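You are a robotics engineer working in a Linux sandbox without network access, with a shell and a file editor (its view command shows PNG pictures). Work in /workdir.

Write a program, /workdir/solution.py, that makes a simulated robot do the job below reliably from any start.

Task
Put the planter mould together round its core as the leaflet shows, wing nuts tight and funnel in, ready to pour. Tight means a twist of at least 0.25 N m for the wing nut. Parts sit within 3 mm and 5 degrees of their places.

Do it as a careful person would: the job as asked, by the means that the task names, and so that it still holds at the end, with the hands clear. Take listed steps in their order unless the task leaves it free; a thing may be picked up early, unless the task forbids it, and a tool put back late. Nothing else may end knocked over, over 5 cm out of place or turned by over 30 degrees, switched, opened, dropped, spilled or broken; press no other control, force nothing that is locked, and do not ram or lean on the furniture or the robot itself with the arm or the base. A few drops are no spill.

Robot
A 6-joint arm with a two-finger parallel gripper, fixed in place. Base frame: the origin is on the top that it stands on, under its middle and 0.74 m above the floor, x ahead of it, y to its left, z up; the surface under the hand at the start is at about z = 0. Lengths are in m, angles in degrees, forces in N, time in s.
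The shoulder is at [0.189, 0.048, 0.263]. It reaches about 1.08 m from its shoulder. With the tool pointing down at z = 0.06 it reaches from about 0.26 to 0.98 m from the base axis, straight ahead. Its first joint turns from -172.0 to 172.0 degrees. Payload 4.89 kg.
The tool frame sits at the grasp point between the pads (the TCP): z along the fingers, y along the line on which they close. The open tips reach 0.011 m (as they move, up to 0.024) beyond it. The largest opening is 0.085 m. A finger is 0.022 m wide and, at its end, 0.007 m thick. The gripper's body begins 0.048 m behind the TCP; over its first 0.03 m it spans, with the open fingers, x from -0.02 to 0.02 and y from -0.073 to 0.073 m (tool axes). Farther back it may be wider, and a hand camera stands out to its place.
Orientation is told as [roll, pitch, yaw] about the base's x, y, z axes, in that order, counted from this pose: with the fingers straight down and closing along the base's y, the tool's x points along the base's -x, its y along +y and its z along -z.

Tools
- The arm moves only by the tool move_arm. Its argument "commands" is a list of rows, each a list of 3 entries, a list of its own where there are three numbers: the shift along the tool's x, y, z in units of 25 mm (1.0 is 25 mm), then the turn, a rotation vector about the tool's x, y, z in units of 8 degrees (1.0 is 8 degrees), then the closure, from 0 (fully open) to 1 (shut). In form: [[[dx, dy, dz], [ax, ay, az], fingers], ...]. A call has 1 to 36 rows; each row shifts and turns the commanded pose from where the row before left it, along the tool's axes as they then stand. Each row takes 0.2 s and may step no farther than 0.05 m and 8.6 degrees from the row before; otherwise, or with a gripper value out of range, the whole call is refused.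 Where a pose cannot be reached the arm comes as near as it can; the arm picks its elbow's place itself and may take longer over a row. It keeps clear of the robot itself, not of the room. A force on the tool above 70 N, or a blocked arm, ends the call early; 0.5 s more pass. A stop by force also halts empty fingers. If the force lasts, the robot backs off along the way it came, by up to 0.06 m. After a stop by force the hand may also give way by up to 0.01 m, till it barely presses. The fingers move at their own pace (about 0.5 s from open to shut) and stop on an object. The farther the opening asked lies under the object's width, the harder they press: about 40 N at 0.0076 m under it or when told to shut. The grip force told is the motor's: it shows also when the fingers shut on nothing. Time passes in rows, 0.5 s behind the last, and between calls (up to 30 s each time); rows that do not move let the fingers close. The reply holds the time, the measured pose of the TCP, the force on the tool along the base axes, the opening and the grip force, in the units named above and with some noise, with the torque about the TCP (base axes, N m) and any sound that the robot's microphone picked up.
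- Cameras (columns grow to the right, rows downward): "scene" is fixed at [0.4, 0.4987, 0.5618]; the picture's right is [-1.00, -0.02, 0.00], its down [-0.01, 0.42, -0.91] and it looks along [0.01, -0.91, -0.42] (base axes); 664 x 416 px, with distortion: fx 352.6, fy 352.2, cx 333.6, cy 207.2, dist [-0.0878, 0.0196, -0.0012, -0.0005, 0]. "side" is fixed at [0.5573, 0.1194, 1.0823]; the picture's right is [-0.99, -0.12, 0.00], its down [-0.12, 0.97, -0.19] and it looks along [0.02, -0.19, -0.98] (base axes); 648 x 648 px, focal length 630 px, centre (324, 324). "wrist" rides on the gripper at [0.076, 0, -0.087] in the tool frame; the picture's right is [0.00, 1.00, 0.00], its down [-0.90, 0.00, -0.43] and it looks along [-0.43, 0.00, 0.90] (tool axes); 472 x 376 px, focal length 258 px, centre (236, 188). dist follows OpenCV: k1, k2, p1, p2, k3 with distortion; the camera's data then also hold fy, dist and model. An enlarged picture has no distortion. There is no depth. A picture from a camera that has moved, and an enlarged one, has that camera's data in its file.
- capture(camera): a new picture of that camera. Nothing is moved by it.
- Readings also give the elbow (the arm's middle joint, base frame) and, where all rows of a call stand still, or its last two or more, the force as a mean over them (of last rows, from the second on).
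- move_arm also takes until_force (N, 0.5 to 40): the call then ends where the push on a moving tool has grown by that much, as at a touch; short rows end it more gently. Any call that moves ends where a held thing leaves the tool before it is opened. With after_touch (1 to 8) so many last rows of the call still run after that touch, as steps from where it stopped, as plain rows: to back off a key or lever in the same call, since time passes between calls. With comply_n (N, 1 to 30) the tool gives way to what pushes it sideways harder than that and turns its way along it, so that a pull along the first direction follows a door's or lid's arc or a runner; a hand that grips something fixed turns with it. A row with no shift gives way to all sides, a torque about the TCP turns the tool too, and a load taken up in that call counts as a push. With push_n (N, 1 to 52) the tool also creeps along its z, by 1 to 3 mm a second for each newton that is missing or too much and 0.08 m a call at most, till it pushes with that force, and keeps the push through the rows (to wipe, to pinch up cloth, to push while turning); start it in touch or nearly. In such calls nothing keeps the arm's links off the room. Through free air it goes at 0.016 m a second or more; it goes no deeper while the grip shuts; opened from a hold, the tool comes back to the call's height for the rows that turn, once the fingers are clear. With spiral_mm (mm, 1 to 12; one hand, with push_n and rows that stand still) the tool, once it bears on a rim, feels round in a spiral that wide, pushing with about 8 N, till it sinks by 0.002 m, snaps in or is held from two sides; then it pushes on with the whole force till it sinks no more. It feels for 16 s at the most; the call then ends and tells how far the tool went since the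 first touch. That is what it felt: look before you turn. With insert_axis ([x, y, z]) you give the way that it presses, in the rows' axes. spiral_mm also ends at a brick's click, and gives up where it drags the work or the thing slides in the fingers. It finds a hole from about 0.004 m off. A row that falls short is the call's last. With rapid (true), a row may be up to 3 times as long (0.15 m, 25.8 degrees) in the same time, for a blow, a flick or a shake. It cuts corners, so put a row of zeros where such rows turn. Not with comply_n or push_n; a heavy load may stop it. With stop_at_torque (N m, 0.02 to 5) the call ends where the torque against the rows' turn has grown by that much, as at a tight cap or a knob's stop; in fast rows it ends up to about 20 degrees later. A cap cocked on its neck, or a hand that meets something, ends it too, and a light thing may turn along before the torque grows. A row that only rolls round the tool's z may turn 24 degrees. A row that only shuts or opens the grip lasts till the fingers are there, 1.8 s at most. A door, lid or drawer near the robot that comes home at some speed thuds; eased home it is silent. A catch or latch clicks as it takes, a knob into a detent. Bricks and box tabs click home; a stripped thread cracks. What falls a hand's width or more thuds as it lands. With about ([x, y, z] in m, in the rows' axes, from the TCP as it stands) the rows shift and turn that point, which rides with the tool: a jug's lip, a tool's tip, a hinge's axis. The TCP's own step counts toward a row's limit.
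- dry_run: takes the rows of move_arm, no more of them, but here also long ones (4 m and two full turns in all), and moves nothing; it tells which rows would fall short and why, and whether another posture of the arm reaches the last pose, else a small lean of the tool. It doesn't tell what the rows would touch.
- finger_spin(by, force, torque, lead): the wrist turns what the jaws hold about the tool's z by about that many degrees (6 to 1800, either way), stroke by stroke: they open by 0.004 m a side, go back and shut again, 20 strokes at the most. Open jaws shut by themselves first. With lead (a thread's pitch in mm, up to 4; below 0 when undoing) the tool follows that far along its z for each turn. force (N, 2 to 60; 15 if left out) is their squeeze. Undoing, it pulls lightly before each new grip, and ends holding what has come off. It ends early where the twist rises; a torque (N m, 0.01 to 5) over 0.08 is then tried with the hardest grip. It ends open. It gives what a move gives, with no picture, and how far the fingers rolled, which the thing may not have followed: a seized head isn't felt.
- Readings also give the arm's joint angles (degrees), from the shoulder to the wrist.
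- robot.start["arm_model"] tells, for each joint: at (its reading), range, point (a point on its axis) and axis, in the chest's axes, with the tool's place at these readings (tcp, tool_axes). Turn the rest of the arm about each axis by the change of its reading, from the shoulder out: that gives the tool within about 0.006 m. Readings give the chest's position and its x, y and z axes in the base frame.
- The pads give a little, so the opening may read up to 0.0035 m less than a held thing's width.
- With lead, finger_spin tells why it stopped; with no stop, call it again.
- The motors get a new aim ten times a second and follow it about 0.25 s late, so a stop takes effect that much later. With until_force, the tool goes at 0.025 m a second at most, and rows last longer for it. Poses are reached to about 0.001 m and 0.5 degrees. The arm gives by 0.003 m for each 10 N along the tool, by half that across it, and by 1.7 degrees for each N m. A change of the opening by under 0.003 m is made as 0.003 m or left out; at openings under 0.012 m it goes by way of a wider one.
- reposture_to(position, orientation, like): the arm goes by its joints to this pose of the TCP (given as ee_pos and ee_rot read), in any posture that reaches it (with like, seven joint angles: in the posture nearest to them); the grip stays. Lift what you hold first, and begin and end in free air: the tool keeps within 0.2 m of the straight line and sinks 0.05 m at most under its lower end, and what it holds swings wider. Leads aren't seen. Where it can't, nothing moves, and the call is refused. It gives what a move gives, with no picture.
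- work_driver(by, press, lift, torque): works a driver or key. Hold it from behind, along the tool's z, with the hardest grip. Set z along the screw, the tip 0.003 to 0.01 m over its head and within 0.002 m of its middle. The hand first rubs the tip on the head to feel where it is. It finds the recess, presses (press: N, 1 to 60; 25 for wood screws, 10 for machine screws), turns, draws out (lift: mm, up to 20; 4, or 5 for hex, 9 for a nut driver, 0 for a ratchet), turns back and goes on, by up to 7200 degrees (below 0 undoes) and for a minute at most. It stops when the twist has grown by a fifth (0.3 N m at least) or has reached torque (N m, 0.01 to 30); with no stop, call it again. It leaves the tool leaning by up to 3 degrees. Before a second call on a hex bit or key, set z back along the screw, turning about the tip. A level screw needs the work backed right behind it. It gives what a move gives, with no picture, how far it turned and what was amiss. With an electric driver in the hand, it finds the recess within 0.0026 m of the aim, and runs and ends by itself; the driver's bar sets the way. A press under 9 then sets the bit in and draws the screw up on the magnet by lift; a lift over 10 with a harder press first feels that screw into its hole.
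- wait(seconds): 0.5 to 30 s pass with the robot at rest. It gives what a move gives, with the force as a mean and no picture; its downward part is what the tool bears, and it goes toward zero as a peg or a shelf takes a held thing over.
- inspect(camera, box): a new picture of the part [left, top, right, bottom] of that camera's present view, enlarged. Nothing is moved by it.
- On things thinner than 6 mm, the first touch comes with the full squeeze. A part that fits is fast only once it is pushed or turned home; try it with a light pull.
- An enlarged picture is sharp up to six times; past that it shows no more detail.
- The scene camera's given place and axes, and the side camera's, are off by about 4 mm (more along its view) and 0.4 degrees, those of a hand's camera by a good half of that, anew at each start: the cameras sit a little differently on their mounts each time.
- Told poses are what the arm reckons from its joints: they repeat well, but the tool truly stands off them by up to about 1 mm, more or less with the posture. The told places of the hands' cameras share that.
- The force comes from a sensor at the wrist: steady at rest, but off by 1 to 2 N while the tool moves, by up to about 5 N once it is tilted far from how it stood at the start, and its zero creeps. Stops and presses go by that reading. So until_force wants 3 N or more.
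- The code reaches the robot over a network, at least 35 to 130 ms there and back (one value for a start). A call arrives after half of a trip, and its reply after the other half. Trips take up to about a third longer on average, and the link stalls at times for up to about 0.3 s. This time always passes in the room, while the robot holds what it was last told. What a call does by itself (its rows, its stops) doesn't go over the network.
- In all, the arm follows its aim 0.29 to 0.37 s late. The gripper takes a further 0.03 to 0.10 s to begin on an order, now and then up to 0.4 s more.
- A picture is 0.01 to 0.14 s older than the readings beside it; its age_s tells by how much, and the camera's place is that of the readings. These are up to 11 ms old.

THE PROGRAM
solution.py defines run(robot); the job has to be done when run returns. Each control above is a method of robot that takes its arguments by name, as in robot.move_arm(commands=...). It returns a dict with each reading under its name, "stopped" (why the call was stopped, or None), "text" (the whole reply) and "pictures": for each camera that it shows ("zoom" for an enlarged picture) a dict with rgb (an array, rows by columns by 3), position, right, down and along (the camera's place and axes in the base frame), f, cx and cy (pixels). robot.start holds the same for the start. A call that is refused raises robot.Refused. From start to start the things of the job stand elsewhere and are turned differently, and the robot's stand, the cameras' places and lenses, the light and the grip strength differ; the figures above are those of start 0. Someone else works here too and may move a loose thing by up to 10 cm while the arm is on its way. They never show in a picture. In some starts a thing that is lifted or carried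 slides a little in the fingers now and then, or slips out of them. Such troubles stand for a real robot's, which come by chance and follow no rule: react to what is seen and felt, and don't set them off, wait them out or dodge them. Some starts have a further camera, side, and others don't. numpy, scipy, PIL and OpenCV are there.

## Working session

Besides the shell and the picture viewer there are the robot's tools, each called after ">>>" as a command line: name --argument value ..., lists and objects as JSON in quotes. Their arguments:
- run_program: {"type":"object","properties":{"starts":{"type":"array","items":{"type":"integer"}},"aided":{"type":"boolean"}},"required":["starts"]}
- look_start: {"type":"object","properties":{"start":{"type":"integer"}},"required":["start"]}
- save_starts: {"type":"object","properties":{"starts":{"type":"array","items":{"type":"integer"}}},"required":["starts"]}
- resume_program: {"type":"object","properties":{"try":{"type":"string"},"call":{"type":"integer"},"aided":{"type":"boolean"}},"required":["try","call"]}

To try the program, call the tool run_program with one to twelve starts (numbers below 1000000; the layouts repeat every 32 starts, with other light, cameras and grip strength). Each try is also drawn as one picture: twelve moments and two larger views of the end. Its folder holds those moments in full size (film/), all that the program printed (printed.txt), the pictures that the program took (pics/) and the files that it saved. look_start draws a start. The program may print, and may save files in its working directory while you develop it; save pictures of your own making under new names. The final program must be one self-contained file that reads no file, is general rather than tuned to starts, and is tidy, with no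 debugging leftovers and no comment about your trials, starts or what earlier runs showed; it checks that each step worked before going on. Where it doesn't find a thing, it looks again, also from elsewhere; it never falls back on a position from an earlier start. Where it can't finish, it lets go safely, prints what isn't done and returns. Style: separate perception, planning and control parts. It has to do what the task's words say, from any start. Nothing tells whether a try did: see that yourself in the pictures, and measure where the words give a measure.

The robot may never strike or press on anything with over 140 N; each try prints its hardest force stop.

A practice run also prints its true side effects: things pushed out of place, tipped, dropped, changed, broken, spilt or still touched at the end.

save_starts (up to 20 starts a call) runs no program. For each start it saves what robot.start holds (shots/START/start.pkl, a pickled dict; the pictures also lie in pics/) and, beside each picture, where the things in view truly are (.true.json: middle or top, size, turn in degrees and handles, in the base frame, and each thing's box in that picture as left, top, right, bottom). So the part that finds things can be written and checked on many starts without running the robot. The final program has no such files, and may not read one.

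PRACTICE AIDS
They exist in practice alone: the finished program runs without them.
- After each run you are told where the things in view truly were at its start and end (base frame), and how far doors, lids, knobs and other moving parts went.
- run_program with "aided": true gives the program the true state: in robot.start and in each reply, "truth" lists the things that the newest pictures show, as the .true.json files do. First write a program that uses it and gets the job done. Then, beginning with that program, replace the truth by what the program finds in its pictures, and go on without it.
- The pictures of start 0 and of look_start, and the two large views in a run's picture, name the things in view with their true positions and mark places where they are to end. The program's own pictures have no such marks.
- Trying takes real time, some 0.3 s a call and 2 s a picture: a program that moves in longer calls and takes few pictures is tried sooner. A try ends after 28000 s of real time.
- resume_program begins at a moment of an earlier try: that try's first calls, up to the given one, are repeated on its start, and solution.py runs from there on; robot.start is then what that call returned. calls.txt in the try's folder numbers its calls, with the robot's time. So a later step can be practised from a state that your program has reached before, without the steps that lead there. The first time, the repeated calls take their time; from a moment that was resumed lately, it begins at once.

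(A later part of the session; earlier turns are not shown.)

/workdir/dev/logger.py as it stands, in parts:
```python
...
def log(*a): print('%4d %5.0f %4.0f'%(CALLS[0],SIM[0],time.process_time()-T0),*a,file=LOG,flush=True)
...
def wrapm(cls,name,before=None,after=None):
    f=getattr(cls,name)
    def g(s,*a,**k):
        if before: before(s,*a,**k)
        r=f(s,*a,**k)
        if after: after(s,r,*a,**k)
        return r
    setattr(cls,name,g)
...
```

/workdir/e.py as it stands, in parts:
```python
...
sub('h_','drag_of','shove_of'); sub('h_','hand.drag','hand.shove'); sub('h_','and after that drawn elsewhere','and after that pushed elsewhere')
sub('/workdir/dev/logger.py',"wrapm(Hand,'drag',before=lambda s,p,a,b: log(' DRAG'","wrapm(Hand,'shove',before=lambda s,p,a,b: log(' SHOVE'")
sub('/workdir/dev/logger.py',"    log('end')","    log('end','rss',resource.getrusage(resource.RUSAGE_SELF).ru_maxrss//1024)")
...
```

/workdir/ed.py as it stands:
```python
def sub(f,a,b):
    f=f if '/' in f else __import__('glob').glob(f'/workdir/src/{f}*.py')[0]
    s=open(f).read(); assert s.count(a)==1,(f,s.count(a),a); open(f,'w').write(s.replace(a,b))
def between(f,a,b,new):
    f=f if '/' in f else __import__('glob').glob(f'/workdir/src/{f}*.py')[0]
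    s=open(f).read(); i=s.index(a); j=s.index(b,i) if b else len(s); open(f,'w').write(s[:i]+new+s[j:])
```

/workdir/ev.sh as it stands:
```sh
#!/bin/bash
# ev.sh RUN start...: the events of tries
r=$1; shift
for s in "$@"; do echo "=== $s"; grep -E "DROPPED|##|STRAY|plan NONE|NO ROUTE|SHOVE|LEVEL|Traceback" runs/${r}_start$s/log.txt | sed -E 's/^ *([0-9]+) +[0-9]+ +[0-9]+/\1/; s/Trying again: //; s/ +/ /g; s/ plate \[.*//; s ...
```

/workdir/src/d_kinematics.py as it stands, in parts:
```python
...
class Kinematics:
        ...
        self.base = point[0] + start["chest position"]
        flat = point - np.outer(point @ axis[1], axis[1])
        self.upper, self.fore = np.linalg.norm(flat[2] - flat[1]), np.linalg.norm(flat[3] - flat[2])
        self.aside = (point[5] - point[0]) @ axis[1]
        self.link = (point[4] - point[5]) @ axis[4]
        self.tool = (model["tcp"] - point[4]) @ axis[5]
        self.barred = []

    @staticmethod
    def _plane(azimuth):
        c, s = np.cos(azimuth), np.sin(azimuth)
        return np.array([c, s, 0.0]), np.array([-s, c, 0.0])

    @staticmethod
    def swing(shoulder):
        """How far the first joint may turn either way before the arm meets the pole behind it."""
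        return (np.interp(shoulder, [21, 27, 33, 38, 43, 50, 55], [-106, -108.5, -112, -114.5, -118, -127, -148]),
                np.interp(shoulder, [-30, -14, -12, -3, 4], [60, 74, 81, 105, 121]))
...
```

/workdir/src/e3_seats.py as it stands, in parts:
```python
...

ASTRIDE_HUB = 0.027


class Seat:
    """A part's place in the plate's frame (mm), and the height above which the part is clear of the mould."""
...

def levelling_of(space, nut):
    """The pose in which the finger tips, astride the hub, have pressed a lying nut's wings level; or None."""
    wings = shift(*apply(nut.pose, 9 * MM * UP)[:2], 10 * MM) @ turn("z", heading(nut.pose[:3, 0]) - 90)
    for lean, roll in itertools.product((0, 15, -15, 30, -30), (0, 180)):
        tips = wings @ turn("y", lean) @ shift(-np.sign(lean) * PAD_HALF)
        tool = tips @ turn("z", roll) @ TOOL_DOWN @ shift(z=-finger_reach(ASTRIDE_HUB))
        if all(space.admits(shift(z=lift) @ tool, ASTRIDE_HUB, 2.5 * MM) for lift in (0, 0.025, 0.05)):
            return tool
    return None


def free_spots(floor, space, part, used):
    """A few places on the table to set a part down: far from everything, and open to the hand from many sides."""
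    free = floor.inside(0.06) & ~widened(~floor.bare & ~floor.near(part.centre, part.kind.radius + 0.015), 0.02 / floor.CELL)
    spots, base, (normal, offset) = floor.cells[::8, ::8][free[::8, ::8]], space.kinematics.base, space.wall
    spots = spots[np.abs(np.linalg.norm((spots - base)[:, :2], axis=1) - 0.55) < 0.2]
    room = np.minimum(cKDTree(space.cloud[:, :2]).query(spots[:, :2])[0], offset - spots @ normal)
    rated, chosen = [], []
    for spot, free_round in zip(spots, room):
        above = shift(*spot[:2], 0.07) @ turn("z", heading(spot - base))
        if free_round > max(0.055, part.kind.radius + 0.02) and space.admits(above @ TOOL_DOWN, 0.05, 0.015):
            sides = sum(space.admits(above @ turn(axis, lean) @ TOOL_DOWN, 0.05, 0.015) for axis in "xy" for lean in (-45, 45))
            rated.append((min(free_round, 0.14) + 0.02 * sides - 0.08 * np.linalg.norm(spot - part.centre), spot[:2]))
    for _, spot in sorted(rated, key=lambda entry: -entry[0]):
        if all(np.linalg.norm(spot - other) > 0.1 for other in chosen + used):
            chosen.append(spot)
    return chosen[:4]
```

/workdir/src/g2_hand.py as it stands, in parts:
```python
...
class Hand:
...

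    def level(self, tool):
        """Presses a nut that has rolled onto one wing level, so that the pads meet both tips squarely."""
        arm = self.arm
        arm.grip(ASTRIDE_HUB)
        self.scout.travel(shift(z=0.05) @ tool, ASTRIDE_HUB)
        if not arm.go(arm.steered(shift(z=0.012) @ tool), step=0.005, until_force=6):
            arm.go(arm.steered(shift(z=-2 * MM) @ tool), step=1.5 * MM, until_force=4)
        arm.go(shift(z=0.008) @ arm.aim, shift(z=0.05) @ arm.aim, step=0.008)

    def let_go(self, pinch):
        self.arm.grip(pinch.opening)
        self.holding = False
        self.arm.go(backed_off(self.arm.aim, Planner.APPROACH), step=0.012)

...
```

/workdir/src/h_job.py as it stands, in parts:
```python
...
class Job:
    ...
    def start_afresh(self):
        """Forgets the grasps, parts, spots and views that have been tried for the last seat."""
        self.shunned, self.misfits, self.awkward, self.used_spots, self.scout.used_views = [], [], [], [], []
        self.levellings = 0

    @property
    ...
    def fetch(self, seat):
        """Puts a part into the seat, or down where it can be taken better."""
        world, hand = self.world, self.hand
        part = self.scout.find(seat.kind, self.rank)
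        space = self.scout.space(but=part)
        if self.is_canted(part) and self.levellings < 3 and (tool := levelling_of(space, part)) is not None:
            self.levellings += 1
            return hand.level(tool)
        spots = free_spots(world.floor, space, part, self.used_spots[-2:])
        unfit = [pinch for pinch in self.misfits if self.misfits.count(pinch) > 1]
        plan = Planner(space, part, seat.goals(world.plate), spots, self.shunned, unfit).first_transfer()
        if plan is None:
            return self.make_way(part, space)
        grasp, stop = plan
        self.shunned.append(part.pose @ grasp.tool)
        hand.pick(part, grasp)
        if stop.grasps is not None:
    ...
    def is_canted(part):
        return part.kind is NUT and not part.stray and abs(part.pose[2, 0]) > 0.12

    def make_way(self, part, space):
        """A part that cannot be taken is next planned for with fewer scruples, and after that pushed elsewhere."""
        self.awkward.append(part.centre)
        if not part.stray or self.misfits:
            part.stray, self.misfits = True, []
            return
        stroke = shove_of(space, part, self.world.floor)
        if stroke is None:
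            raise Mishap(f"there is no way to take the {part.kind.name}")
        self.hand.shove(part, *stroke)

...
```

```bash
cd /workdir && cat ed.py && cat dev/logger.py && cat dev/dropper.py && cat src/g1_scout.py
```

```text
def sub(f,a,b):
    f=f if '/' in f else __import__('glob').glob(f'/workdir/src/{f}*.py')[0]
    s=open(f).read(); assert s.count(a)==1,(f,s.count(a),a); open(f,'w').write(s.replace(a,b))
def between(f,a,b,new):
    f=f if '/' in f else __import__('glob').glob(f'/workdir/src/{f}*.py')[0]
    s=open(f).read(); i=s.index(a); j=s.index(b,i) if b else len(s); open(f,'w').write(s[:i]+new+s[j:])
import pickle,time,traceback,sys,resource
from PIL import Image
np.set_printoptions(precision=2,suppress=True,linewidth=200)
LOG=open('log.txt','w'); N=[0]; T0=time.process_time(); SIM=[0.0]; CALLS=[0]
def log(*a): print('%4d %5.0f %4.0f'%(CALLS[0],SIM[0],time.process_time()-T0),*a,file=LOG,flush=True)
_print=print
def print(*a,**k):
    if 'file' in k: return _print(*a,**k)
    _print(*a); log('##',*a)
def dpose(A,B): return np.r_[(B[:3,3]-A[:3,3])*1e3,np.degrees(rotation_vector(B@inverse(A)))]
def where(p):
    r=min(range(len(p.kind.rests)),key=lambda r:angle_between(p.pose[2,:3],p.kind.rests[r][2,:3]))
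    return '%s@%.0f,%.0f,%.0f y%.0f r%d'%(p.kind.name[:4],*(p.centre*1e3),heading(p.pose[:3,0]),r)
def snap(name,pic,parts,others=(),extra=None):
    im=pic.rgb.copy()
    try:
        if parts:
            P,n=visible_edges(pic,parts,others)
            if len(P):
                u=pic.pixels(P); d=pic.distance_to_edge(u,n)
                for (x,y),e in zip(np.rint(u).astype(int),d): im[y,x:x+2]=(0,255,0) if e<1.6 else (255,0,255)
    except Exception as x: log('snap',repr(x))
    N[0]+=1; Image.fromarray(im).save('o%03d_%s.jpg'%(N[0],name),quality=88)
    pickle.dump(dict(png=cv2.imencode('.png',pic.rgb)[1],f=pic.f,centre=pic.centre,told=pic.told,tool=pic.tool,opening=pic.opening,lens=pic.lens.copy(),parts=[(p.kind.name,p.pose) for p in parts],others=[(p.kind.name,p.pose) for p in others],extra=extra),open('o%03d_%s.pkl'%(N[0],name),'wb'))
    return 'o%03d'%N[0]
FITS=[]
_Fit=Fit
class Fit(_Fit):
    def __init__(s,*a,**k):
        _Fit.__init__(s,*a,**k); FITS.append(s)
        if 'lens_spread' in k:
            log('calib %.2f'%s.score,dpose(s.parts[0].pose,s.poses[0]),s.lens_change*1e3)
_locate=locate
def locate(parts,picture,spread,others,about=None):
    FITS.clear(); before=[p.pose for p in parts]; ok=_locate(parts,picture,spread,others,about); who=sys._getframe(1).f_code.co_name.strip('_').replace('look_at_','')
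    A=FITS[0].about
    log('  fit',snap(who,picture,parts,others,dict(before=before,spread=spread,about=about)),who,parts[0].kind.name[:4],'/'.join('%.2f'%f.score for f in FITS),'' if ok else 'FAIL',dpose(A,parts[0].pose@inverse(before[0])@A).round(1))
    return ok
_recognise=recognise
def recognise(picture,blob,hidden,others,kinds):
    p=_recognise(picture,blob,hidden,others,kinds); g=p.grade if p else 0
    c=picture.ground(np.argwhere(blob).mean(0)[::-1],0)
    log('  rec',snap('rec',picture,[p] if p else [],others,dict(blob=np.packbits(blob),hidden=np.packbits(hidden))) if g>0.25 or SAVEALL else '-','%.2f'%g,where(p) if p else 'none at %s'%(None if c is None else (c[:2]*1e3).round()),'like %.2f'%(likeness(picture,p,hidden) or 0) if p else '')
    return p
SAVEALL=False
_stray=recognise_stray
def recognise_stray(witnesses,kind,known,middle):
    p=_stray(witnesses,kind,known,middle)
    log('  STRAY',[snap('stray',w.picture,[p],known,dict(middle=middle,kind=kind.name)) for w in witnesses][0],len(witnesses),'%.2f'%p.grade,where(p),'tilt %.0f'%angle_between(p.pose[:3,2],UP),'middle',(middle*1e3).round())
    return p
def wrapm(cls,name,before=None,after=None):
    f=getattr(cls,name)
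    def g(s,*a,**k):
        if before: before(s,*a,**k)
        r=f(s,*a,**k)
        if after: after(s,r,*a,**k)
        return r
    setattr(cls,name,g)
def _read(s,r,reply):
    SIM[0]=reply['time_s']; s.text=reply['text']
wrapm(Arm,'read',after=_read)
def _follow(s,r,poses,**k):
    snd=[l for l in s.text.split('\n') if 'sound' in l.lower() or 'heard' in l or 'microphone' in l]
    if r or k or snd or len(poses)==1 or len(poses)==3: log('   mv',len(poses),k or '','z%.1f'%(s.pose[2,3]*1e3),'off',dpose(s.aim,s.pose).round(1),'F',s.force.round(1),'Tz %.2f'%s.torque[2],'w%.1f'%(s.width*1e3),'q6 %.0f'%s.joints[5],'STOP '+r[:60] if r else '',*snd)
    if (r or s._miss(s.aim)>2) and not any(x in (r or '') for x in ('left the tool','torque grew','force on the tool changed')): log('   TEXT',' / '.join(l for l in s.text.split('\n') if not l.startswith(('time','ee_','ft_','torque','width','grip_','joint','chest','elbow')))[:400],'q',s.joints.round(),'want',(poses[-1][:3,3]*1e3).round()); pickle.dump(dict(poses=poses,pose=s.pose,joints=s.joints),open('stop%03d.pkl'%CALLS[0],'wb'))
wrapm(Arm,'follow',after=_follow)
def _obs(s,pic,*a,**k):
    log(' observed',snap('wide',pic,s.things(),(),dict(foreign=np.packbits(s.floor.foreign),bare=np.packbits(s.floor.bare))),'eye',(pic.eye*1e3).round(),'lost' if s.plate_lost else '','foreign',s.floor.occupied.sum(),'|',', '.join(where(p) for p in s.loose))
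wrapm(World,'observe',after=_obs)
wrapm(World,'place_leaflet',after=lambda s,r,pics: log('leaflet',where(s.leaflet) if s.leaflet else None,'wall %.1f %.3f'%(heading(s.wall[0]),s.wall[1]),[snap('survey',p,s.things()) for p in pics] if not s.plate else ''))
wrapm(Scout,'go_to_see',after=lambda s,r,t,d,**k: log(' see',(t*1e3).round(),d,r,'tilt %.0f'%angle_between(s.arm.pose[:3,2],-UP)))
wrapm(Scout,'sweep',before=lambda s,d,done,everywhere=False,kind=None: None if done() else log('sweep',d,everywhere))
wrapm(Scout,'stray_at',before=lambda s,k,p,but=None: log(' stray_at',k.name,(p*1e3).round(),'second look' if but else ''))
wrapm(Eyes,'align',after=lambda s,r,*a: log('align',s.arm.offset*1e3,s.mount[:3,3]*1e3))
wrapm(Job,'advance',before=lambda s,seat: log('== ADVANCE',seat.kind.name,'rss',resource.getrusage(resource.RUSAGE_SELF).ru_maxrss//1024))
LAST=[None]
wrapm(Planner,'__init__',before=lambda s,sp,part,*a: LAST.__setitem__(0,part))
def _plan(s,r):
    if r is None:
        log(' plan NONE',s.effort); pickle.dump(dict(cloud=s.space.cloud,wall=s.space.wall,pose=s.start.pose,kind=LAST[0].kind.name,stray=LAST[0].stray,goals=[(g.pose,g.entry,g.tilt) for g in s.goals],spots=[t.pose[:2,3] for t in s.stages[::12][:3]]),open('plan%03d.pkl'%N[0],'wb'))
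    else: log(' plan width %.0f slant %.0f tilt %.0f>%.0f'%(r[0].pinch.width*1e3,r[0].slant,*(angle_between((x.pose@r[0].tool)[:3,2],-UP) for x in (s.start,r[1]))),'final' if r[1].grasps is None else 'stage '+where(Part(r[0].kind,r[1].pose)),'effort',s.effort)
wrapm(Planner,'first_transfer',after=_plan)
def _route(s,r,a,b):
    if r is None:
        log(' NO ROUTE',(a[:3,3]*1e3).round(),(b[:3,3]*1e3).round(),getattr(s,'ends',None) and [round(e[1]*1e3,1) for e in s.ends]); pickle.dump(dict(cloud=s.space.cloud,wall=s.space.wall,a=a,b=b,opening=s.opening,load=s.load),open('route%03d.pkl'%CALLS[0],'wb'))
wrapm(Router,'route',after=_route)
wrapm(Hand,'shove',before=lambda s,p,a,b: log(' SHOVE',where(p),((b-a)[:3,3]*1e3).round()))
wrapm(Hand,"level",before=lambda s,t: log(" LEVEL"))
wrapm(Hand,'_lower',after=lambda s,r,seat,goal,h,f: log('  lowered',f,dpose(goal,s.part.pose).round(1)))
def _nutlook(s,r,seat):
    f=max(FITS[-6:],key=lambda f:f.score); log('  nut',snap('nut',f.pictures[0],[Part(NUT,f.poses[0])],s.world.things()),sorted(round(f.score,2) for f in FITS[-6:])[::-2].__repr__().replace('np.float64',''),dpose(seat.pose,r@turn('z',-heading(r[:3,0]))).round(1))
wrapm(NutDriver,'_look',after=_nutlook)
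wrapm(NutDriver,'_pull_tight',after=lambda s,r,idle: log('  TIGHT',r,'%.2f'%(s.arm.torque[2]-idle)))
class Counting:
    def __init__(s,r): s.r=r; s.start=r.start; s.Refused=r.Refused
    def __getattr__(s,n):
        def f(**k):
            CALLS[0]+=1; return getattr(s.r,n)(**k)
        return f
_run=run
def run(robot):
    try: _run(Counting(robot))
    except Exception:
        log(traceback.format_exc()); _print('CRASH',traceback.format_exc()[-300:])
    log('end','rss',resource.getrusage(resource.RUSAGE_SELF).ru_maxrss//1024)
import os,re
_n=int((re.findall(r'start(\d+)',os.getcwd()) or [0])[-1]); RNG=np.random.default_rng()
ORDER=[FOOT,CORE,SIDE,COLLAR,BAR,NUT,FUNNEL]
FOCUS=RNG.choice([1,2,2,2,2,3,3,4,5,6]); DROPS={}
log('focus',ORDER[FOCUS].name,os.getcwd())
_insert=Hand.insert
def truth_of(arm,kind):
    t=arm.robot.capture(camera='wrist').get('truth') or []
    return [x for x in t if x['name'].endswith(kind.name)]
def insert(s,seat,place):
    k=ORDER.index(seat.kind); n=DROPS.get(seat.kind,0)
    if n>=(2 if k==FOCUS else 1) or RNG.random()>(0.9 if k==FOCUS else 0.4 if k else 0.15): return _insert(s,seat,place)
    DROPS[seat.kind]=n+1
    high=max(s.OVER_STUDS-place[2,3],seat.entry+0.008); mode=RNG.choice(['way','high','low'])
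    goal=s.world.plate.pose@place; back=unit((s.arm.pose[:3,3]-goal[:3,3])*(1,1,0))
    s._carry(shift(*(back*RNG.uniform(0.01,0.08)*(mode=='way')+RNG.normal(0,0.001,3)+UP*(seat.entry+0.008 if mode=='low' else high)))@goal)
    s.arm.grip(s.grasp.pinch.opening); s.arm.go(shift(z=0.05)@s.arm.aim); s.arm.grip(0)
    L=inverse(s.world.plate.pose)
    log('DROPPED',seat.kind.name,mode,[(tuple(int(v) for v in (np.array(t['centre'])*1e3).round()),t.get('tilt')) for t in truth_of(s.arm,seat.kind)],'plate',(s.world.plate.centre*1e3).round())
    if RECORD:
        aim=s.arm.aim; used=[]; names=[]; s.arm.opening=FULL_OPENING
        for _ in range(3):
            if s.scout.go_to_see(s.world.plate.pose[:3,3]+0.05*UP,0.3,used=used):
                pic=s.eyes.close(apply(s.world.plate.pose,box_corners(np.array([[-.14,-.11,0]]),np.array([[.14,.11,.1]]))[0]),0); used.append(pic.eye)
                T=truth_of(s.arm,seat.kind)
                names.append(snap('drop',pic,[],s.world.things(),dict(kind=seat.kind.name,truth=T,goal=goal,seated=len(s.world.seated),wall=s.world.wall,clutter=s.world.floor.clutter())))
        L=inverse(s.world.plate.pose)
        log('RECORD',seat.kind.name,mode,names,[(tuple(int(v) for v in (apply(L,np.array(t['centre']))*1e3).round()),t.get('tilt')) for t in T])
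        s.scout.travel(aim,FULL_OPENING); s.arm.grip(0)
    raise Mishap(f"the {seat.kind.name} slipped out of the fingers")
RECORD=False
Hand.insert=insert
_p=_print
def print(*a,**k):
    if 'file' in k: return _p(*a,**k)
    log('##',*a)
    if not str(a[0]).startswith('Trying'): _p(*a)


# ======================================================================================
# Control: looking for things
# ======================================================================================

class Scout:
    """Carries the camera about to keep the world up to date."""

    def __init__(self, robot):
        self.arm, self.kinematics, self.world = Arm(robot), Kinematics(robot.start), World()
        self.eyes = Eyes(robot, self.arm)
        self.used_views, self.checked = [], []

    def space(self, but=None):
        return Space(self.kinematics, self.world.clouds(but), self.world.wall)

    def travel(self, pose, opening, load=None):
        legs = Router(self.space(), opening, load).route(self.arm.aim, pose)
        if legs is None:
            raise Mishap("no free way")
        self._go_along(legs)

    def _go_along(self, legs):
        arm = self.arm
        for leg in legs:
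            stopped = arm.travel(leg)
            if stopped == arm.FELL_SHORT:
                self.kinematics.bar(arm.joints, leg[-1])
            if stopped:
                raise Mishap(f"stopped on the way: {stopped}")

    def go_to_see(self, target, distance, **wishes):
        """Brings a target into view; whether there is a way."""
        space = self.space()
        for pose in itertools.islice(viewpoints(space, self.eyes.mount, target, distance, self.arm.joints, **wishes), 3):
            legs = Router(space, self.arm.opening).route(self.arm.aim, pose)
            if legs:
                try:
                    self._go_along(legs)
                    return True
                except Mishap as mishap:
                    print(f"Looking from elsewhere: {mishap}.")
        return False

    def survey(self):
        """Maps the table from high above, finds the leaflet, the plate and the parts, and calibrates the camera."""
        floor, base, space = self.world.floor, self.kinematics.base, self.space()
        azimuth, pictures = heading(self.arm.pose[:3, 3] - base), []
        waiting = [a for a in wrap(azimuth + 30.0 * np.arange(-5, 6)) if space.admits(outlook(base, a), FULL_OPENING, 0.01)]
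        over_table = waiting
        while over_table:
            azimuth = min(over_table, key=lambda a: abs(a - azimuth))
            waiting.remove(azimuth)
            self.travel(outlook(base, azimuth), self.arm.opening)
            pictures.append(self.eyes.wide())
            floor.add_bare(pictures[-1])
            ahead = np.array([base + 0.5 * turn("z", a)[:3, 0] for a in waiting]).reshape(-1, 3)
            over_table = list(itertools.compress(waiting, floor.at(floor.inside(0), ahead)))
        self.world.place_leaflet(pictures)
        floor.foreign = floor.inside(0.015) & ~floor.bare
        for picture in pictures:
            floor.foreign &= ~floor.cells_of(picture, hidden_by(picture, self.world.things()) & ~picture.hand_mask)
        self.sweep(0.45, lambda: False)
        self.find_plate()
        self.calibrate()
        self.world.place_leaflet(pictures)

    def calibrate(self):
        """Corrects the camera's told place by looking at the plate from several sides."""
        plate, tools, pictures = self.world.plate, [], []
        first = np.copysign(120, -self.arm.joints[5])
        for roll, distance in ((first / 2, 0.5), (first, 0.22), (0, 0.22), (-first, 0.22)):
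            if self.go_to_see(plate.pose[:3, 3] + 0.04 * UP, distance, rolls=roll + np.array([-20, 0, 20])):
                tools.append(self.arm.pose)
                pictures.append(self.eyes.close(plate.points))
        plate.pose[2, 3] = 0.0
        fit = Fit([plate], pictures, leeway(4, 4, 1, 0, 0, 2), self.world.scattered,
                  lens_spread=np.r_[leeway(2.5, 2.5, 3, 0.3, 0.3, 0.3), 0.003])
        if len(pictures) < 2 or fit.score < 0.6:
            self.world.plate_lost = True
            raise Mishap("the plate is not where it was seen")
        self.eyes.align(tools, pictures)
        self.eyes.lens += fit.lens_change
        plate.pose = fit.poses[0]

    def sweep(self, distance, done, everywhere=False, kind=None):
        """Looks at whatever is unknown on the table, or at all of it, till done() holds; also for strays of a kind."""
        floor, (normal, offset) = self.world.floor, self.world.wall
        x, y, _ = floor.cells.transpose(2, 0, 1)
        waiting = floor.near(self.kinematics.base, 1.12) & (floor.cells @ normal < offset)
        waiting &= (x > PLINTH.vertices[:, 0].max()) | (np.abs(y - PLINTH.vertices[:, 1].mean()) > 0.2)
        while not done():
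            wanted = waiting & ((floor.inside(0.02) if everywhere else floor.occupied) | floor.frontier)
            target = floor.densest(wanted, 0.4 * distance, self.arm.pose[:3, 3])
            if target is None:
                return
            waiting &= ~floor.near(target, 0.2 * distance)
            if self.go_to_see(target, distance, used=self.used_views):
                picture = self.world.observe(self.eyes)
                sharp = ~widened(np.pad(picture.hand_mask[1:-1, 1:-1], 1, constant_values=True), 25)
                waiting &= ~(floor.cells_of(picture, sharp) & floor.near(target, 0.8 * distance))
                if kind and not done():
                    self.follow_traces(kind, picture)

    def search(self, kind, done):
        """Looks ever closer and more widely for a part of a kind, till done() holds; whether it does."""
        self.sweep(0.3, done)
        for distance in (0.42, 0.3):
            self.checked = []
            if kind is not PLATE:
                self.look_round(self.world.plate.centre, kind, done)
            self.sweep(distance, done, True, None if kind is PLATE else kind)
        return done()

    def look_round(self, place, kind, done):
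        """Looks at a place from several sides, till done() holds."""
        used = []
        while len(used) < 3 and not done() and self.go_to_see(place, 0.33, used=used):
            picture = self.world.observe(self.eyes)
            used.append(picture.eye)
            if not done():
                self.follow_traces(kind, picture)

    def follow_traces(self, kind, picture):
        """Looks closely at whatever has a kind's colour in a picture and is not yet known, till it finds such a part."""
        world = self.world
        witness = Witness(picture, kind, world.things())
        for place in witness.places(world.floor.region(picture) | np.isfinite(witness.depth))[:3]:
            if all(np.linalg.norm((place - other)[:2]) > 0.04 for other in self.checked):
                self.checked.append(place)
                part = self.stray_at(kind, place)
                if part and part.grade > (0.55 if kind is NUT else 0.66):
                    world.add_stray(part)
                    return

    def stray_at(self, kind, place, but=None):
        """The part of a kind that shows best near a place from several sides, in whatever attitude; or None."""
        witnesses, known = [], self.world.things(but)
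        for margin in (0.05, 0.04, 0.015, 0.015):
            if self.go_to_see(place, 0.2 + kind.radius, used=[witness.picture.eye for witness in witnesses], size=0.03):
                picture = self.eyes.close(place + kind.radius * np.vstack([np.eye(3), -np.eye(3)]), margin)
                witnesses.append(Witness(picture, kind, known))
                place = meeting_point(witnesses, place, kind.radius)
        if sum(witness.traces.any() for witness in witnesses) < 2:
            return None
        return recognise_stray(witnesses, kind, known, place)

    def find_plate(self):
        world = self.world
        if world.plate_lost and world.plate and self.go_to_see(world.plate.centre, 0.35):
            if not world.locate_mould(self.eyes.wide(), world.newest):
                world.observe(self.eyes)
        if not self.search(PLATE, lambda: not world.plate_lost):
            raise Missing("the plate was not found")

    def find_lost(self):
        """Looks for the part that has got away, first where it was last."""
        world, kind, self.checked = self.world, self.world.lost.kind, []
        self.look_round(world.lost.centre, kind, lambda: world.accounts_for(kind))
        world.lost = None
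        self.search(kind, lambda: world.accounts_for(kind))

    def find(self, kind, rank):
        """The best ranked loose part of a kind, as it shows from near by."""
        world = self.world
        for _ in range(8):
            self.find_plate()
            if not self.search(kind, lambda: world.loose_of(kind)):
                world.forget_loose()
                if not self.search(kind, lambda: world.loose_of(kind)):
                    raise Missing(f"a {kind.name} was not found")
            part = min(world.loose_of(kind), key=rank)
            if not self.go_to_see(part.centre, 0.28, used=self.used_views, size=part.kind.radius + 0.03):
                raise Mishap(f"the {kind.name} is out of sight")
            self.used_views.append(apply(self.arm.pose, self.eyes.mount[:3, 3]))
            seen = world.examine(self.eyes, part)
            if seen is None:
                world.lost = part
                self.find_lost()
            elif not world.plate_lost:
                return seen if seen.stray or seen.grade > (0.45 if kind is NUT else 0.65) else self.second_look(seen)
        raise Mishap(f"the {kind.name} does not show clearly")

    def second_look(self, part):
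        """A part that shows poorly as it would lie on the table may lean on something."""
        stray = self.stray_at(part.kind, part.centre, but=part)
        if stray is None or stray.grade < part.grade + 0.1 or np.linalg.norm(stray.centre - part.centre) > 0.04:
            return part
        self.world.loose.remove(part)
        self.world.add_stray(stray)
        return stray
```

```bash
cd /workdir && cat src/c3_world.py src/f_arm.py
```

```text
# ======================================================================================
# Perception: the map of the table and what is known to be on it
# ======================================================================================

class Floor:
    """A grid over the table top that tells what has been in view, what is bare and where something unknown stands."""

    CELL, HALF, CLUTTER_HEIGHT = 0.005, 1.3, 0.06

    def __init__(self):
        steps = np.arange(-self.HALF, self.HALF, self.CELL)
        self.cells = np.stack(np.meshgrid(steps, steps, 0.0), axis=-1)[:, :, 0]
        self.seen, self.bare, self.foreign = np.zeros((3, len(steps), len(steps)), bool)
        self.outline = np.zeros((0, 2))

    def cells_of(self, picture, mask):
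        pixels = picture.pixels(self.cells).astype(np.float32)
        return cv2.remap(mask.astype(np.uint8), pixels, None, cv2.INTER_NEAREST) > 0

    def at(self, mask, points):
        column, row = np.clip(np.rint((points[:, :2] + self.HALF) / self.CELL), 0, len(mask) - 1).astype(int).T
        return mask[row, column]

    def near(self, point, radius):
        return np.linalg.norm(self.cells[..., :2] - point[:2], axis=2) < radius

    def add_bare(self, picture):
        self.seen |= self.cells_of(picture, ~picture.hand_mask)
        self.bare |= self.cells_of(picture, ~widened(~picture.bare | picture.hand_mask, 1))
        self.foreign &= ~self.bare
        solid = cv2.morphologyEx(self.bare.astype(np.uint8), cv2.MORPH_OPEN, np.ones((9, 9))) > 0
        if solid.any():
            self.outline = cv2.convexHull(self.cells[solid, :2].astype(np.float32))[:, 0]

    def add_foreign(self, picture, known):
        """Marks what a picture shows besides the known things; a lone patch on ground once bare is a newcomer."""
        self.foreign &= ~self.cells_of(picture, known & ~picture.hand_mask)
        region = self.region(picture) & ~known
        for blob in blobs_of(picture, region):
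            cells = self.cells_of(picture, blob)
            if region[widened(blob, 2)].all() and np.sum(cells & ~self.bare) < 0.2 * cells.sum():
                self.bare &= ~cells
            self.foreign |= cells & ~self.bare

    def inside(self, margin):
        """The cells that lie some way inside the table's outline."""
        mask = np.zeros(self.bare.shape, np.uint8)
        if len(self.outline):
            cv2.fillConvexPoly(mask, np.rint((self.outline + self.HALF) / self.CELL).astype(np.int32), 1)
        return ~widened(mask == 0, margin / self.CELL)

    def region(self, picture):
        """The pixels in which something on the table may show."""
        cells = self.cells[self.inside(0.012) & self.cells_of(picture, np.ones_like(picture.bare))]
        if len(cells) < 3:
            return np.zeros_like(picture.bare)
        corners = cv2.convexHull(cells[:, :2].astype(np.float32))[:, 0]
        return picture.mask_of(np.c_[corners, np.zeros(len(corners))][None])

    @property
    def occupied(self):
        return cv2.morphologyEx(self.foreign.astype(np.uint8), cv2.MORPH_OPEN, np.ones((3, 3))) > 0

    @property
    def frontier(self):
        """Where the table may go on, though no picture has shown it."""
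        return widened(self.inside(0.03), 0.1 / self.CELL) & ~widened(self.seen, 2)

    def densest(self, mask, radius, near):
        """The middle of the largest group of a mask's cells, the nearer the better; None if the mask is all but empty."""
        mask = cv2.morphologyEx(mask.astype(np.uint8), cv2.MORPH_OPEN, np.ones((3, 3))) > 0
        if not mask.any():
            return None
        amount = cv2.blur(mask.astype(np.float32), (int(2 * radius / self.CELL),) * 2)[mask]
        best = self.cells[mask][np.argmax(np.sqrt(amount) / (0.3 + np.linalg.norm(self.cells[mask] - near, axis=1)))]
        group = self.cells[mask & self.near(best, radius)]
        middle = group.mean(axis=0)
        closest = group[np.argmin(np.linalg.norm(group - middle, axis=1))]
        return middle if np.linalg.norm(closest - middle) < 0.3 * radius else closest

    def clutter(self):
        """Points that fill the room above whatever is unknown."""
        occupied = self.occupied
        top, sides = self.cells[::2, ::2][occupied[::2, ::2]], self.cells[occupied & widened(~occupied, 1)]
        return np.vstack([top + self.CLUTTER_HEIGHT * UP] + [sides + z * UP for z in np.linspace(0.01, self.CLUTTER_HEIGHT, 6)])

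    def leaflets(self):
        """Where the leaflet may stand: a straight edge of its width parts bare table from hidden table there."""
        left, top, width, height = cv2.boundingRect(self.bare.astype(np.uint8))
        window = np.s_[top:top + height, left:left + width]
        bare, hidden = (mask[window].astype(np.float32) for mask in (self.bare, self.inside(0.01) & ~self.bare))
        half, found = LEAFLET.mesh.vertices[:, 0].max(), []
        steps = np.arange(-50, 51) * self.CELL
        for yaw in range(0, 360, 3):
            x, y, _ = apply(turn("z", -yaw), np.stack(np.meshgrid(steps, steps, 0.0), axis=-1)[:, :, 0]).transpose(2, 0, 1)
            along, beside = np.abs(x) < half, np.abs(np.abs(x) - half - 0.012) < 0.012
            front, flanks, edge, back = (mask / mask.sum() for mask in (
                along & (np.abs(y + 0.01) < 0.01), beside & (np.abs(y - 0.012) < 0.012),
                along & (np.abs(y - 0.01) < 0.01), along & (np.abs(y - 0.07) < 0.05)))
            match = cv2.filter2D(bare, -1, 0.35 * front + 0.2 * flanks) + cv2.filter2D(hidden, -1, 0.2 * edge + 0.25 * back)
            _, peak, _, (column, row) = cv2.minMaxLoc(match)
            found.append((peak, shift(*self.cells[window][row, column]) @ turn("z", yaw)))
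        poses = [pose for peak, pose in sorted(found, key=lambda entry: -entry[0]) if peak > 0.65]
        return [Part(LEAFLET, pose) for pose in distinct(poses, 0.1, 30, 5)]

    def wall(self, leaflet):
        """The table's edge behind the leaflet, as (normal, offset); it runs square to the longest true edge seen."""
        corners, beyond = cv2.approxPolyDP(self.outline, 0.008, True)[:, 0], ~widened(~self.seen, 4)
        edges = sorted(zip(corners, np.roll(corners, 1, axis=0)),
                       key=lambda edge: -np.linalg.norm(edge[1] - edge[0]) * self.at(beyond, np.linspace(*edge)).mean())
        skews = [wrap(heading(b - a) - heading(leaflet.pose[:3, 1]), 90) for a, b in edges[:3]]
        normal = (turn("z", next((skew for skew in skews if abs(skew) < 10), 0)) @ leaflet.pose)[:3, 1]
        return normal, np.max(leaflet.points @ normal)


class World:
    """What is known to stand on the table: the leaflet, the plate with what is seated on it, and the loose parts.

    `seated` maps the filled seats to the parts' places on the plate. A part that has been put into the mould is
    `on_trial`, as (seat, place), till it has been seen to sit right. One that has got away is `lost` till it is found.
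    """

    def __init__(self):
        self.floor, self.wall = Floor(), (np.array([1.0, 0.0, 0.0]), 9.0)
        self.leaflet, self.plate, self.plate_lost = None, None, True
        self.seated, self.loose, self.on_trial, self.lost = {}, [], None, None

    @property
    def mould(self):
        if self.plate is None:
            return []
        return [self.plate] + [Part(seat.kind, self.plate.pose @ place) for seat, place in self.seated.items()]

    @property
    def newest(self):
        return self.on_trial and Part(self.on_trial[0].kind, self.plate.pose @ self.on_trial[1])

    @property
    def scattered(self):
        return [part for part in (self.leaflet, *self.loose) if part is not None]

    def things(self, but=None):
        return [part for part in self.scattered + self.mould if part is not but]

    def accept(self, place):
        self.seated[self.on_trial[0]], self.on_trial = place, None

    def loose_of(self, kind):
        return [part for part in self.loose if part.kind is kind]

    def accounts_for(self, kind):
        """Whether the places of all parts of a kind are known."""
        return sum(part.kind is kind for part in (*self.things(), self.newest) if part) >= kind.count

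    def forget_loose(self):
        for part in self.loose:
            self.floor.foreign |= self.floor.near(part.centre, 0.02)
        self.loose = []

    def clouds(self, but=None):
        return [self.floor.clutter()] + [part.points for part in (*self.things(but), self.newest, self.lost) if part]

    def locate_mould(self, picture, in_front):
        spread = leeway(1.5, 1.5, 0.5, 0, 0, 0.5)
        self.plate_lost = not locate(self.mould, picture, spread, self.scattered + [in_front] * bool(in_front), about=self.plate.pose)
        return not self.plate_lost

    def place_leaflet(self, pictures):
        fits = [Fit([part], pictures, leeway(8, 6, 0, 0, 0, 1.5), self.loose)
                for part in ([self.leaflet] if self.leaflet else self.floor.leaflets())]
        if fits:
            self.leaflet = Part(LEAFLET, max(fits, key=lambda fit: fit.count * fit.score ** 2).poses[0])
            self.wall = self.floor.wall(self.leaflet)

    def observe(self, eyes, refit=()):
        """Takes a picture: forgets the parts that are gone from their places, and names what is not yet explained."""
        picture = eyes.wide()
        for part in refit:
            locate([part], picture, play_of(part, 2, 2), self.things(but=part))
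        self.floor.add_bare(picture)
        self.loose = [part for part in self.loose if not self._gone(picture, part)]
        self.plate_lost = self.plate_lost or self._gone(picture, self.plate)
        for blob in blobs_of(picture, self.floor.region(picture) & ~hidden_by(picture, self._sure())):
            if np.sum(blob & ~hidden_by(picture, self._sure())) > 0.3 * blob.sum():
                self._identify(eyes, picture, blob)
        self.floor.add_foreign(picture, hidden_by(picture, self._sure()))
        return picture

    def examine(self, eyes, part):
        """Takes a close look at a part and its neighbours; returns the part as it shows now, or None."""
        if part.stray:
            fit = Fit([part], [eyes.close(part.points)], play_of(part, 1, 1), self.things(but=part))
            if fit.score > 0.75 * part.grade:
                return part
        self.loose.remove(part)
        self.observe(eyes, [other for other in self.loose if np.linalg.norm(other.centre - part.centre) < 0.12 + other.kind.radius])
        return next((other for other in self.loose_of(part.kind) if np.linalg.norm(other.centre - part.centre) < 0.03), None)

    def add_stray(self, part):
        self.loose.append(part)
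        self.floor.foreign &= ~self.floor.near(part.centre, part.kind.radius + 0.02)

    def _sure(self):
        return self.scattered if self.plate_lost else self.things()

    def _gone(self, picture, part):
        match = likeness(picture, part, hidden_by(picture, self.things(but=part)))
        return match is not None and match < 0.5

    def _identify(self, eyes, wide, blob):
        pixels = np.argwhere(blob)[:, ::-1]
        picture = eyes.enlarged(pixels, 6 + 0.1 * np.ptp(pixels, axis=0).max())
        ratio = picture.f / wide.f
        placing = np.c_[ratio * np.eye(2), picture.centre - ratio * wide.centre]
        blob = cv2.warpAffine(widened(blob, 2).astype(np.uint8), placing, tuple(picture.size.tolist())) > 0
        for _ in range(4):
            hidden = hidden_by(picture, self._sure())
            rest = sum(blobs_of(picture, blob & ~hidden), np.zeros_like(blob))
            if not rest.any():
                return
            loaded = self.plate_lost and bool(self.seated)
            part = recognise(picture, rest, hidden, self._sure(), [PLATE] if loaded else KINDS[not self.plate_lost:])
            if part is None or part.grade < (0.25 if loaded else 0.3 if part.kind is NUT else 0.45):
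                return
            if part.kind is not PLATE:
                self.loose.append(part)
            elif not self._take_for_plate(part, picture):
                return

    def _take_for_plate(self, part, picture):
        """Takes a part for the plate, the same way round as before, if what is seated on the plate shows on it."""
        former, self.plate = self.plate, part
        if former and gap(former.pose, part.pose)[1] > 90:
            part.pose = part.pose @ turn("z", 180)
        if not self.locate_mould(picture, self.newest):
            self.plate = former
        return not self.plate_lost


# ======================================================================================
# Control: the arm and its camera
# ======================================================================================

class Mishap(Exception):
    """A step went wrong in a way that looking again and another attempt may put right."""


class Missing(Exception):
    """The job cannot go on."""


class Arm:
    """Turns tool poses into rows, and keeps the latest readings. Its aim is the pose last commanded."""

    FELL_SHORT = "the arm fell short"

    def __init__(self, robot):
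        self.robot, self.offset = robot, np.zeros(3)
        self.read(robot.start)
        self.aim, self.opening = self.pose, FULL_OPENING

    def read(self, reply):
        turned = Rotation.from_euler("xyz", reply["ee_rot"], degrees=True).as_matrix()
        self.pose = frame(turned, self.offset + reply["ee_pos"]) @ TOOL_DOWN
        self.force, self.torque = np.array(reply["ft_force"]), np.array(reply["torque"])
        self.width, self.joints = reply["width"], np.delete(reply["joint angles"], 2)
        return reply["stopped"]

    def follow(self, poses, **options):
        """Goes through the poses, one a row; returns why the arm stopped early, or None."""
        for first in range(0, len(poses), 36):
            way = [self.aim] + poses[first:first + 36]
            closure = float(np.clip(1 - self.opening / FULL_OPENING, 0, 1))
            steps = [inverse(a) @ b for a, b in zip(way, way[1:])]
            rows = [[(s[:3, 3] / 0.025).tolist(), (np.degrees(rotation_vector(s)) / 8).tolist(), closure] for s in steps]
            try:
                reply = self.robot.move_arm(commands=rows, **options)
            except self.robot.Refused as refusal:
                raise Mishap(f"a move was refused: {refusal}")
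            stopped = self.read(reply)
            if not stopped and ("out of reach" in reply["text"] or self._miss(way[-1]) > 8):
                stopped = self.FELL_SHORT
            if stopped:
                nearest = min((p for a, b in zip(way, way[1:]) for p in straight(a, b, 0.5 * MM, 0.5)), key=self._miss)
                self.aim = nearest if self._miss(nearest) < 1 else self.pose
                return stopped
            self.aim = way[-1]
        return None

    def _miss(self, pose):
        return np.linalg.norm(np.divide(gap(self.pose, pose), (2.5 * MM, 2.0)))

    def go(self, *poses, step=0.02, **options):
        """Goes straight from pose to pose."""
        return self.follow([p for a, b in zip([self.aim, *poses], poses) for p in straight(a, b, step)], **options)

    def travel(self, leg):
        """Follows one leg of a route through free air; returns why the arm stopped early, or None."""
        self._take_stock()
        stopped = self.follow(straight(self.aim, leg[0], 0.049, 8.5) + leg[1:])
        self._take_stock()
        return stopped

    def _take_stock(self):
        """Rows add up on the commanded pose, so a free arm that stands well off its aim has had another aim."""
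        if max(np.divide(gap(self.pose, self.aim), (1.6 * MM, 0.75))) > 1:
            self.aim = self.pose

    def grip(self, opening):
        self.opening = opening
        return self.follow([self.aim])

    def settle(self, pose):
        """Steers the tool closely to a pose; returns why the arm stopped early, or None."""
        stopped = None
        for _ in range(3):
            if not stopped and max(np.divide(gap(self.pose, pose), (0.5 * MM, 0.5))) > 1:
                stopped = self.go(self.steered(pose), step=0.01)
        return stopped

    def steered(self, pose):
        """The pose to aim at so that the tool, which stands a little off its aim, arrives at the given one."""
        return frame((pose @ inverse(self.pose) @ self.aim)[:3, :3], pose[:3, 3] + self.aim[:3, 3] - self.pose[:3, 3])


class Eyes:
    """Takes pictures with the hand's camera."""

    def __init__(self, robot, arm):
        self.robot, self.arm, self.lens = robot, arm, np.zeros(7)
        self.sample = robot.capture(camera="wrist")["pictures"]["wrist"]
        self.mount = inverse(arm.pose) @ Picture(self.sample, self.lens, np.eye(4), arm.width).told

    def align(self, tools, pictures):
        """Finds the camera's mount, and the offset between the arm's readings and the pictures' told places."""
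        terms = np.vstack([np.c_[np.eye(3, 2), tool[:3, :3]] for tool in tools] + [0.1 * np.eye(2, 5)])
        places = np.concatenate([picture.told[:3, 3] - tool[:3, 3] for tool, picture in zip(tools, pictures)] + [[0, 0]])
        x = np.linalg.lstsq(terms, places, rcond=None)[0]
        turns = Rotation.from_matrix([(inverse(tool) @ picture.told)[:3, :3] for tool, picture in zip(tools, pictures)])
        self.mount = frame(turns.mean().as_matrix(), x[2:])
        self.arm.offset[:2] += x[:2]
        self.arm.aim = shift(*x[:2]) @ self.arm.aim

    def wide(self):
        return self._picture(self.robot.capture(camera="wrist")["pictures"]["wrist"])

    def close(self, points, margin=0.012):
        """A picture enlarged on some points and their surroundings."""
        view = Picture(self.sample, self.lens, self.mount, self.arm.width)
        view.told = self.arm.pose @ self.mount
        return self.enlarged(np.clip(view.pixels(points), 0, view.size), margin * view.pixels_per_metre(points.mean(axis=0)))

    def enlarged(self, pixels, margin):
        whole = np.array(self.sample["rgb"].shape[1::-1])
        share = np.max((np.ptp(pixels, axis=0) + 2 * margin) / whole)
        if share > 0.85:
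            return self.wide()
        size = np.rint(whole * max(share, 0.2))
        corner = np.clip(np.rint((pixels.min(axis=0) + pixels.max(axis=0) - size) / 2), 0, whole - size)
        reply = self.robot.inspect(camera="wrist", box=[int(v) for v in (*corner, *(corner + size))])
        return self._picture(reply["pictures"]["zoom"])

    def _picture(self, data):
        picture = Picture(data, self.lens, self.mount, self.arm.width)
        self.arm.pose = picture.tool
        return picture
```

```bash
cd /workdir && python3 - <<'E'
from ed import *
between('e3','def levelling_of','def free_spots','')
sub('e3','ASTRIDE_HUB = 0.027\n\n\n','')
between('g2','    def level(self, tool):','    def let_go','')
sub('h_','        self.levellings = 0\n','')
between('h_','        if self.is_canted(part)','        spots = free_spots','')
between('h_','    @staticmethod\n    def is_canted','    def make_way','')
sub('/workdir/dev/logger.py','''wrapm(Hand,"level",before=lambda s,t: log(" LEVEL"))\n''','')
E
head -12 src/e3_seats.py; python3 build.py dev/logger.py; cat t_why2.py; cat t_shove.py; cat t_rests.py; ls runs/028_start1072 | tail -30; N=40 bash ev.sh 028 1072
```

```text
# ======================================================================================
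# Planning: the leaflet's steps, places to look from and places to set a part down
# ======================================================================================

class Seat:
    """A part's place in the plate's frame (mm), and the height above which the part is clear of the mould."""

    def __init__(self, kind, x, height, entry, yaw=0):
        self.kind, self.entry = kind, (entry - height) * MM
        self.pose = turn("z", yaw) @ shift(x * MM, 0, height * MM)
2511 lines
import sys; F=sys.argv[1:]; sys.argv=sys.argv[:1]
exec(open('whyplan.py').read().split("if __name__")[0])
def why2(sp,g,stop):
    tool,opening=stop.pose@g.tool,g.pinch.opening
    h=apply(tool,box_corners(*hand_boxes(opening)))[...,2]
    if h[:2].min()<MM or h[2:].min()<4*MM: return 'table'
    poses=[tool,shift(z=stop.entry+.008)@tool,backed_off(tool,.02),backed_off(tool,.055)]
    Q=[sp.kinematics.solve(p,6) for p in poses]
    if any(q is None for q in Q): return 'ik'
    for i,(q,w) in enumerate([(Q[0],g.pinch.width)]+[(q,opening) for q in Q]):
        f,r=sp.room(q,w)
        if f<.9*MM: return 'fing%d'%i
        if r<4*MM: return parts_of_room(sp,q,w)[0]+str(i)
    return 'ok' if g.fits else 'fits'
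for f in F:
    sp,part,goals,spots=load_plan(f); part.stray=bool(os.environ.get('STRAY'))
    pl=Planner(sp,part,goals,spots)
    print(f,(part.centre*1e3).round(),'axis',part.pose[:3,2].round(2),'x',part.pose[:3,0].round(2),'low %.1f'%(part.points[:,2].min()*1e3),'stray',part.stray)
    R={}
    for g in pl.start.grasps:
        t=part.pose@g.tool
        R.setdefault((round(g.pinch.width*1e3),round(g.pinch.cost),why2(sp,g,pl.start)),[]).append((int(angle_between(t[:3,2],-UP)),int(g.slant)))
    for k in sorted(R): print('  ',k,len(R[k]),'tilt',min(a for a,b in R[k]),max(a for a,b in R[k]),'slant',min(b for a,b in R[k]),max(b for a,b in R[k]))
import sys; F=sys.argv[1:]; sys.argv=sys.argv[:1]
exec(open('whyplan.py').read().split("if __name__")[0])
for f in F:
    s=int(f.split('start')[1].split('/')[0]); d=pickle.load(open(f,'rb')); K=Kinematics(start(s%32))
    sp=Space(K,[d['cloud'][len(PLINTH_POINTS)+len(PLINTH_EDGES):]],d['wall']); part=Part(KIND[d['kind']],d['pose'],stray=True)
    fl=Floor(); fl.outline=np.array([[-1,-1],[1,-1],[1,1],[-1,1]],float)
    t0=time.time(); pl=Planner(sp,part,[Stop(*g) for g in d['goals']],d['spots']); r=pl.first_transfer(); t1=time.time()
    st=shove_of(sp,part,fl)
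    print(f,part.kind.name,(part.centre*1e3).round(),'plan',r and (r[0].pinch.width,r[1].grasps is None),'%.0fs'%(t1-t0),'shove',st and ((st[0][:3,3]*1e3).round(),((st[1]-st[0])[:3,3]*1e3).round(),'tilt %.0f'%angle_between(st[0][:3,2],-UP)),'%.0fs'%(time.time()-t1),flush=True)
exec(open('t_plan.py').read().split('for s in (map')[0])
rng=np.random.default_rng(1); s=int(sys.argv[1]); K=Kinematics(start(s)); parts,clouds,wall=true_world(things(s)); fl=true_floor(parts,clouds,wall,K)
plate=[p for p in parts if p.kind is PLATE][0]; seats=leaflet_steps()
for i,seat in enumerate(seats):
    if i in (3,4,8) or (len(sys.argv)>2 and str(i) not in sys.argv[2:]): continue
    mould=[plate]+[Part(t.kind,plate.pose@t.pose) for t in seats[:i]]
    sp=Space(K,clouds+[p.points for p in mould],wall); home=[p for p in parts if p.kind is seat.kind][0].centre
    for rest in range(len(seat.kind.rests)):
        out=[]
        for yaw in rng.uniform(0,360,3):
            spots=free_spots(fl,sp,Part(seat.kind,shift(*home)),[]); part=Part(seat.kind,seat.kind.lying(rest,*spots[1],yaw)); txt=''; t0=time.time()
            for n in range(4):
                r=Planner(sp,part,seat.goals(plate),spots).first_transfer()
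                if r is None: txt+='NONE'; break
                g,goal=r; txt+='w%.0f:%.0f>%.0f '%(g.pinch.width*1e3,*(angle_between((x.pose@g.tool)[:3,2],-UP) for x in (part,goal))); part.pose=goal.pose
                if goal.grasps is None: break
            out.append(txt+('(%.0fs)'%(time.time()-t0))*(time.time()-t0>10))
        print(i,seat.kind.name,'rest',rest,'|'.join(out),flush=True)
o031_observe.jpg
o031_observe.pkl
o032_rec.jpg
o032_rec.pkl
o033_wide.jpg
o033_wide.pkl
o034_observe.jpg
o034_observe.pkl
o035_observe.jpg
o035_observe.pkl
o036_rec.jpg
o036_rec.pkl
o037_wide.jpg
o037_wide.pkl
o038_pick.jpg
o038_pick.pkl
o039_wide.jpg
o039_wide.pkl
o040_stray.jpg
o040_stray.pkl
o041_stray.jpg
o041_stray.pkl
o042_stray.jpg
o042_stray.pkl
o043_stray.jpg
o043_stray.pkl
pics
plan043.pkl
printed.txt
solution.py
=== 1072
71 ## the hand met something on its way to the foot piece.
89 ## REAL SLIP
101 STRAY o040 4 0.92 foot@64,702,29 y-43 r0 tilt 137
103 plan NONE 0
103 ## there is no way to take the foot piece.
105 plan NONE 0
105 ## there is no way to take the foot piece.
107 plan NONE 0
107 ## there is no way to take the foot piece.
137 ## Stopped: too many attempts failed. Not in place: foot piece, core, side piece, side piece, side piece, side piece, col
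```

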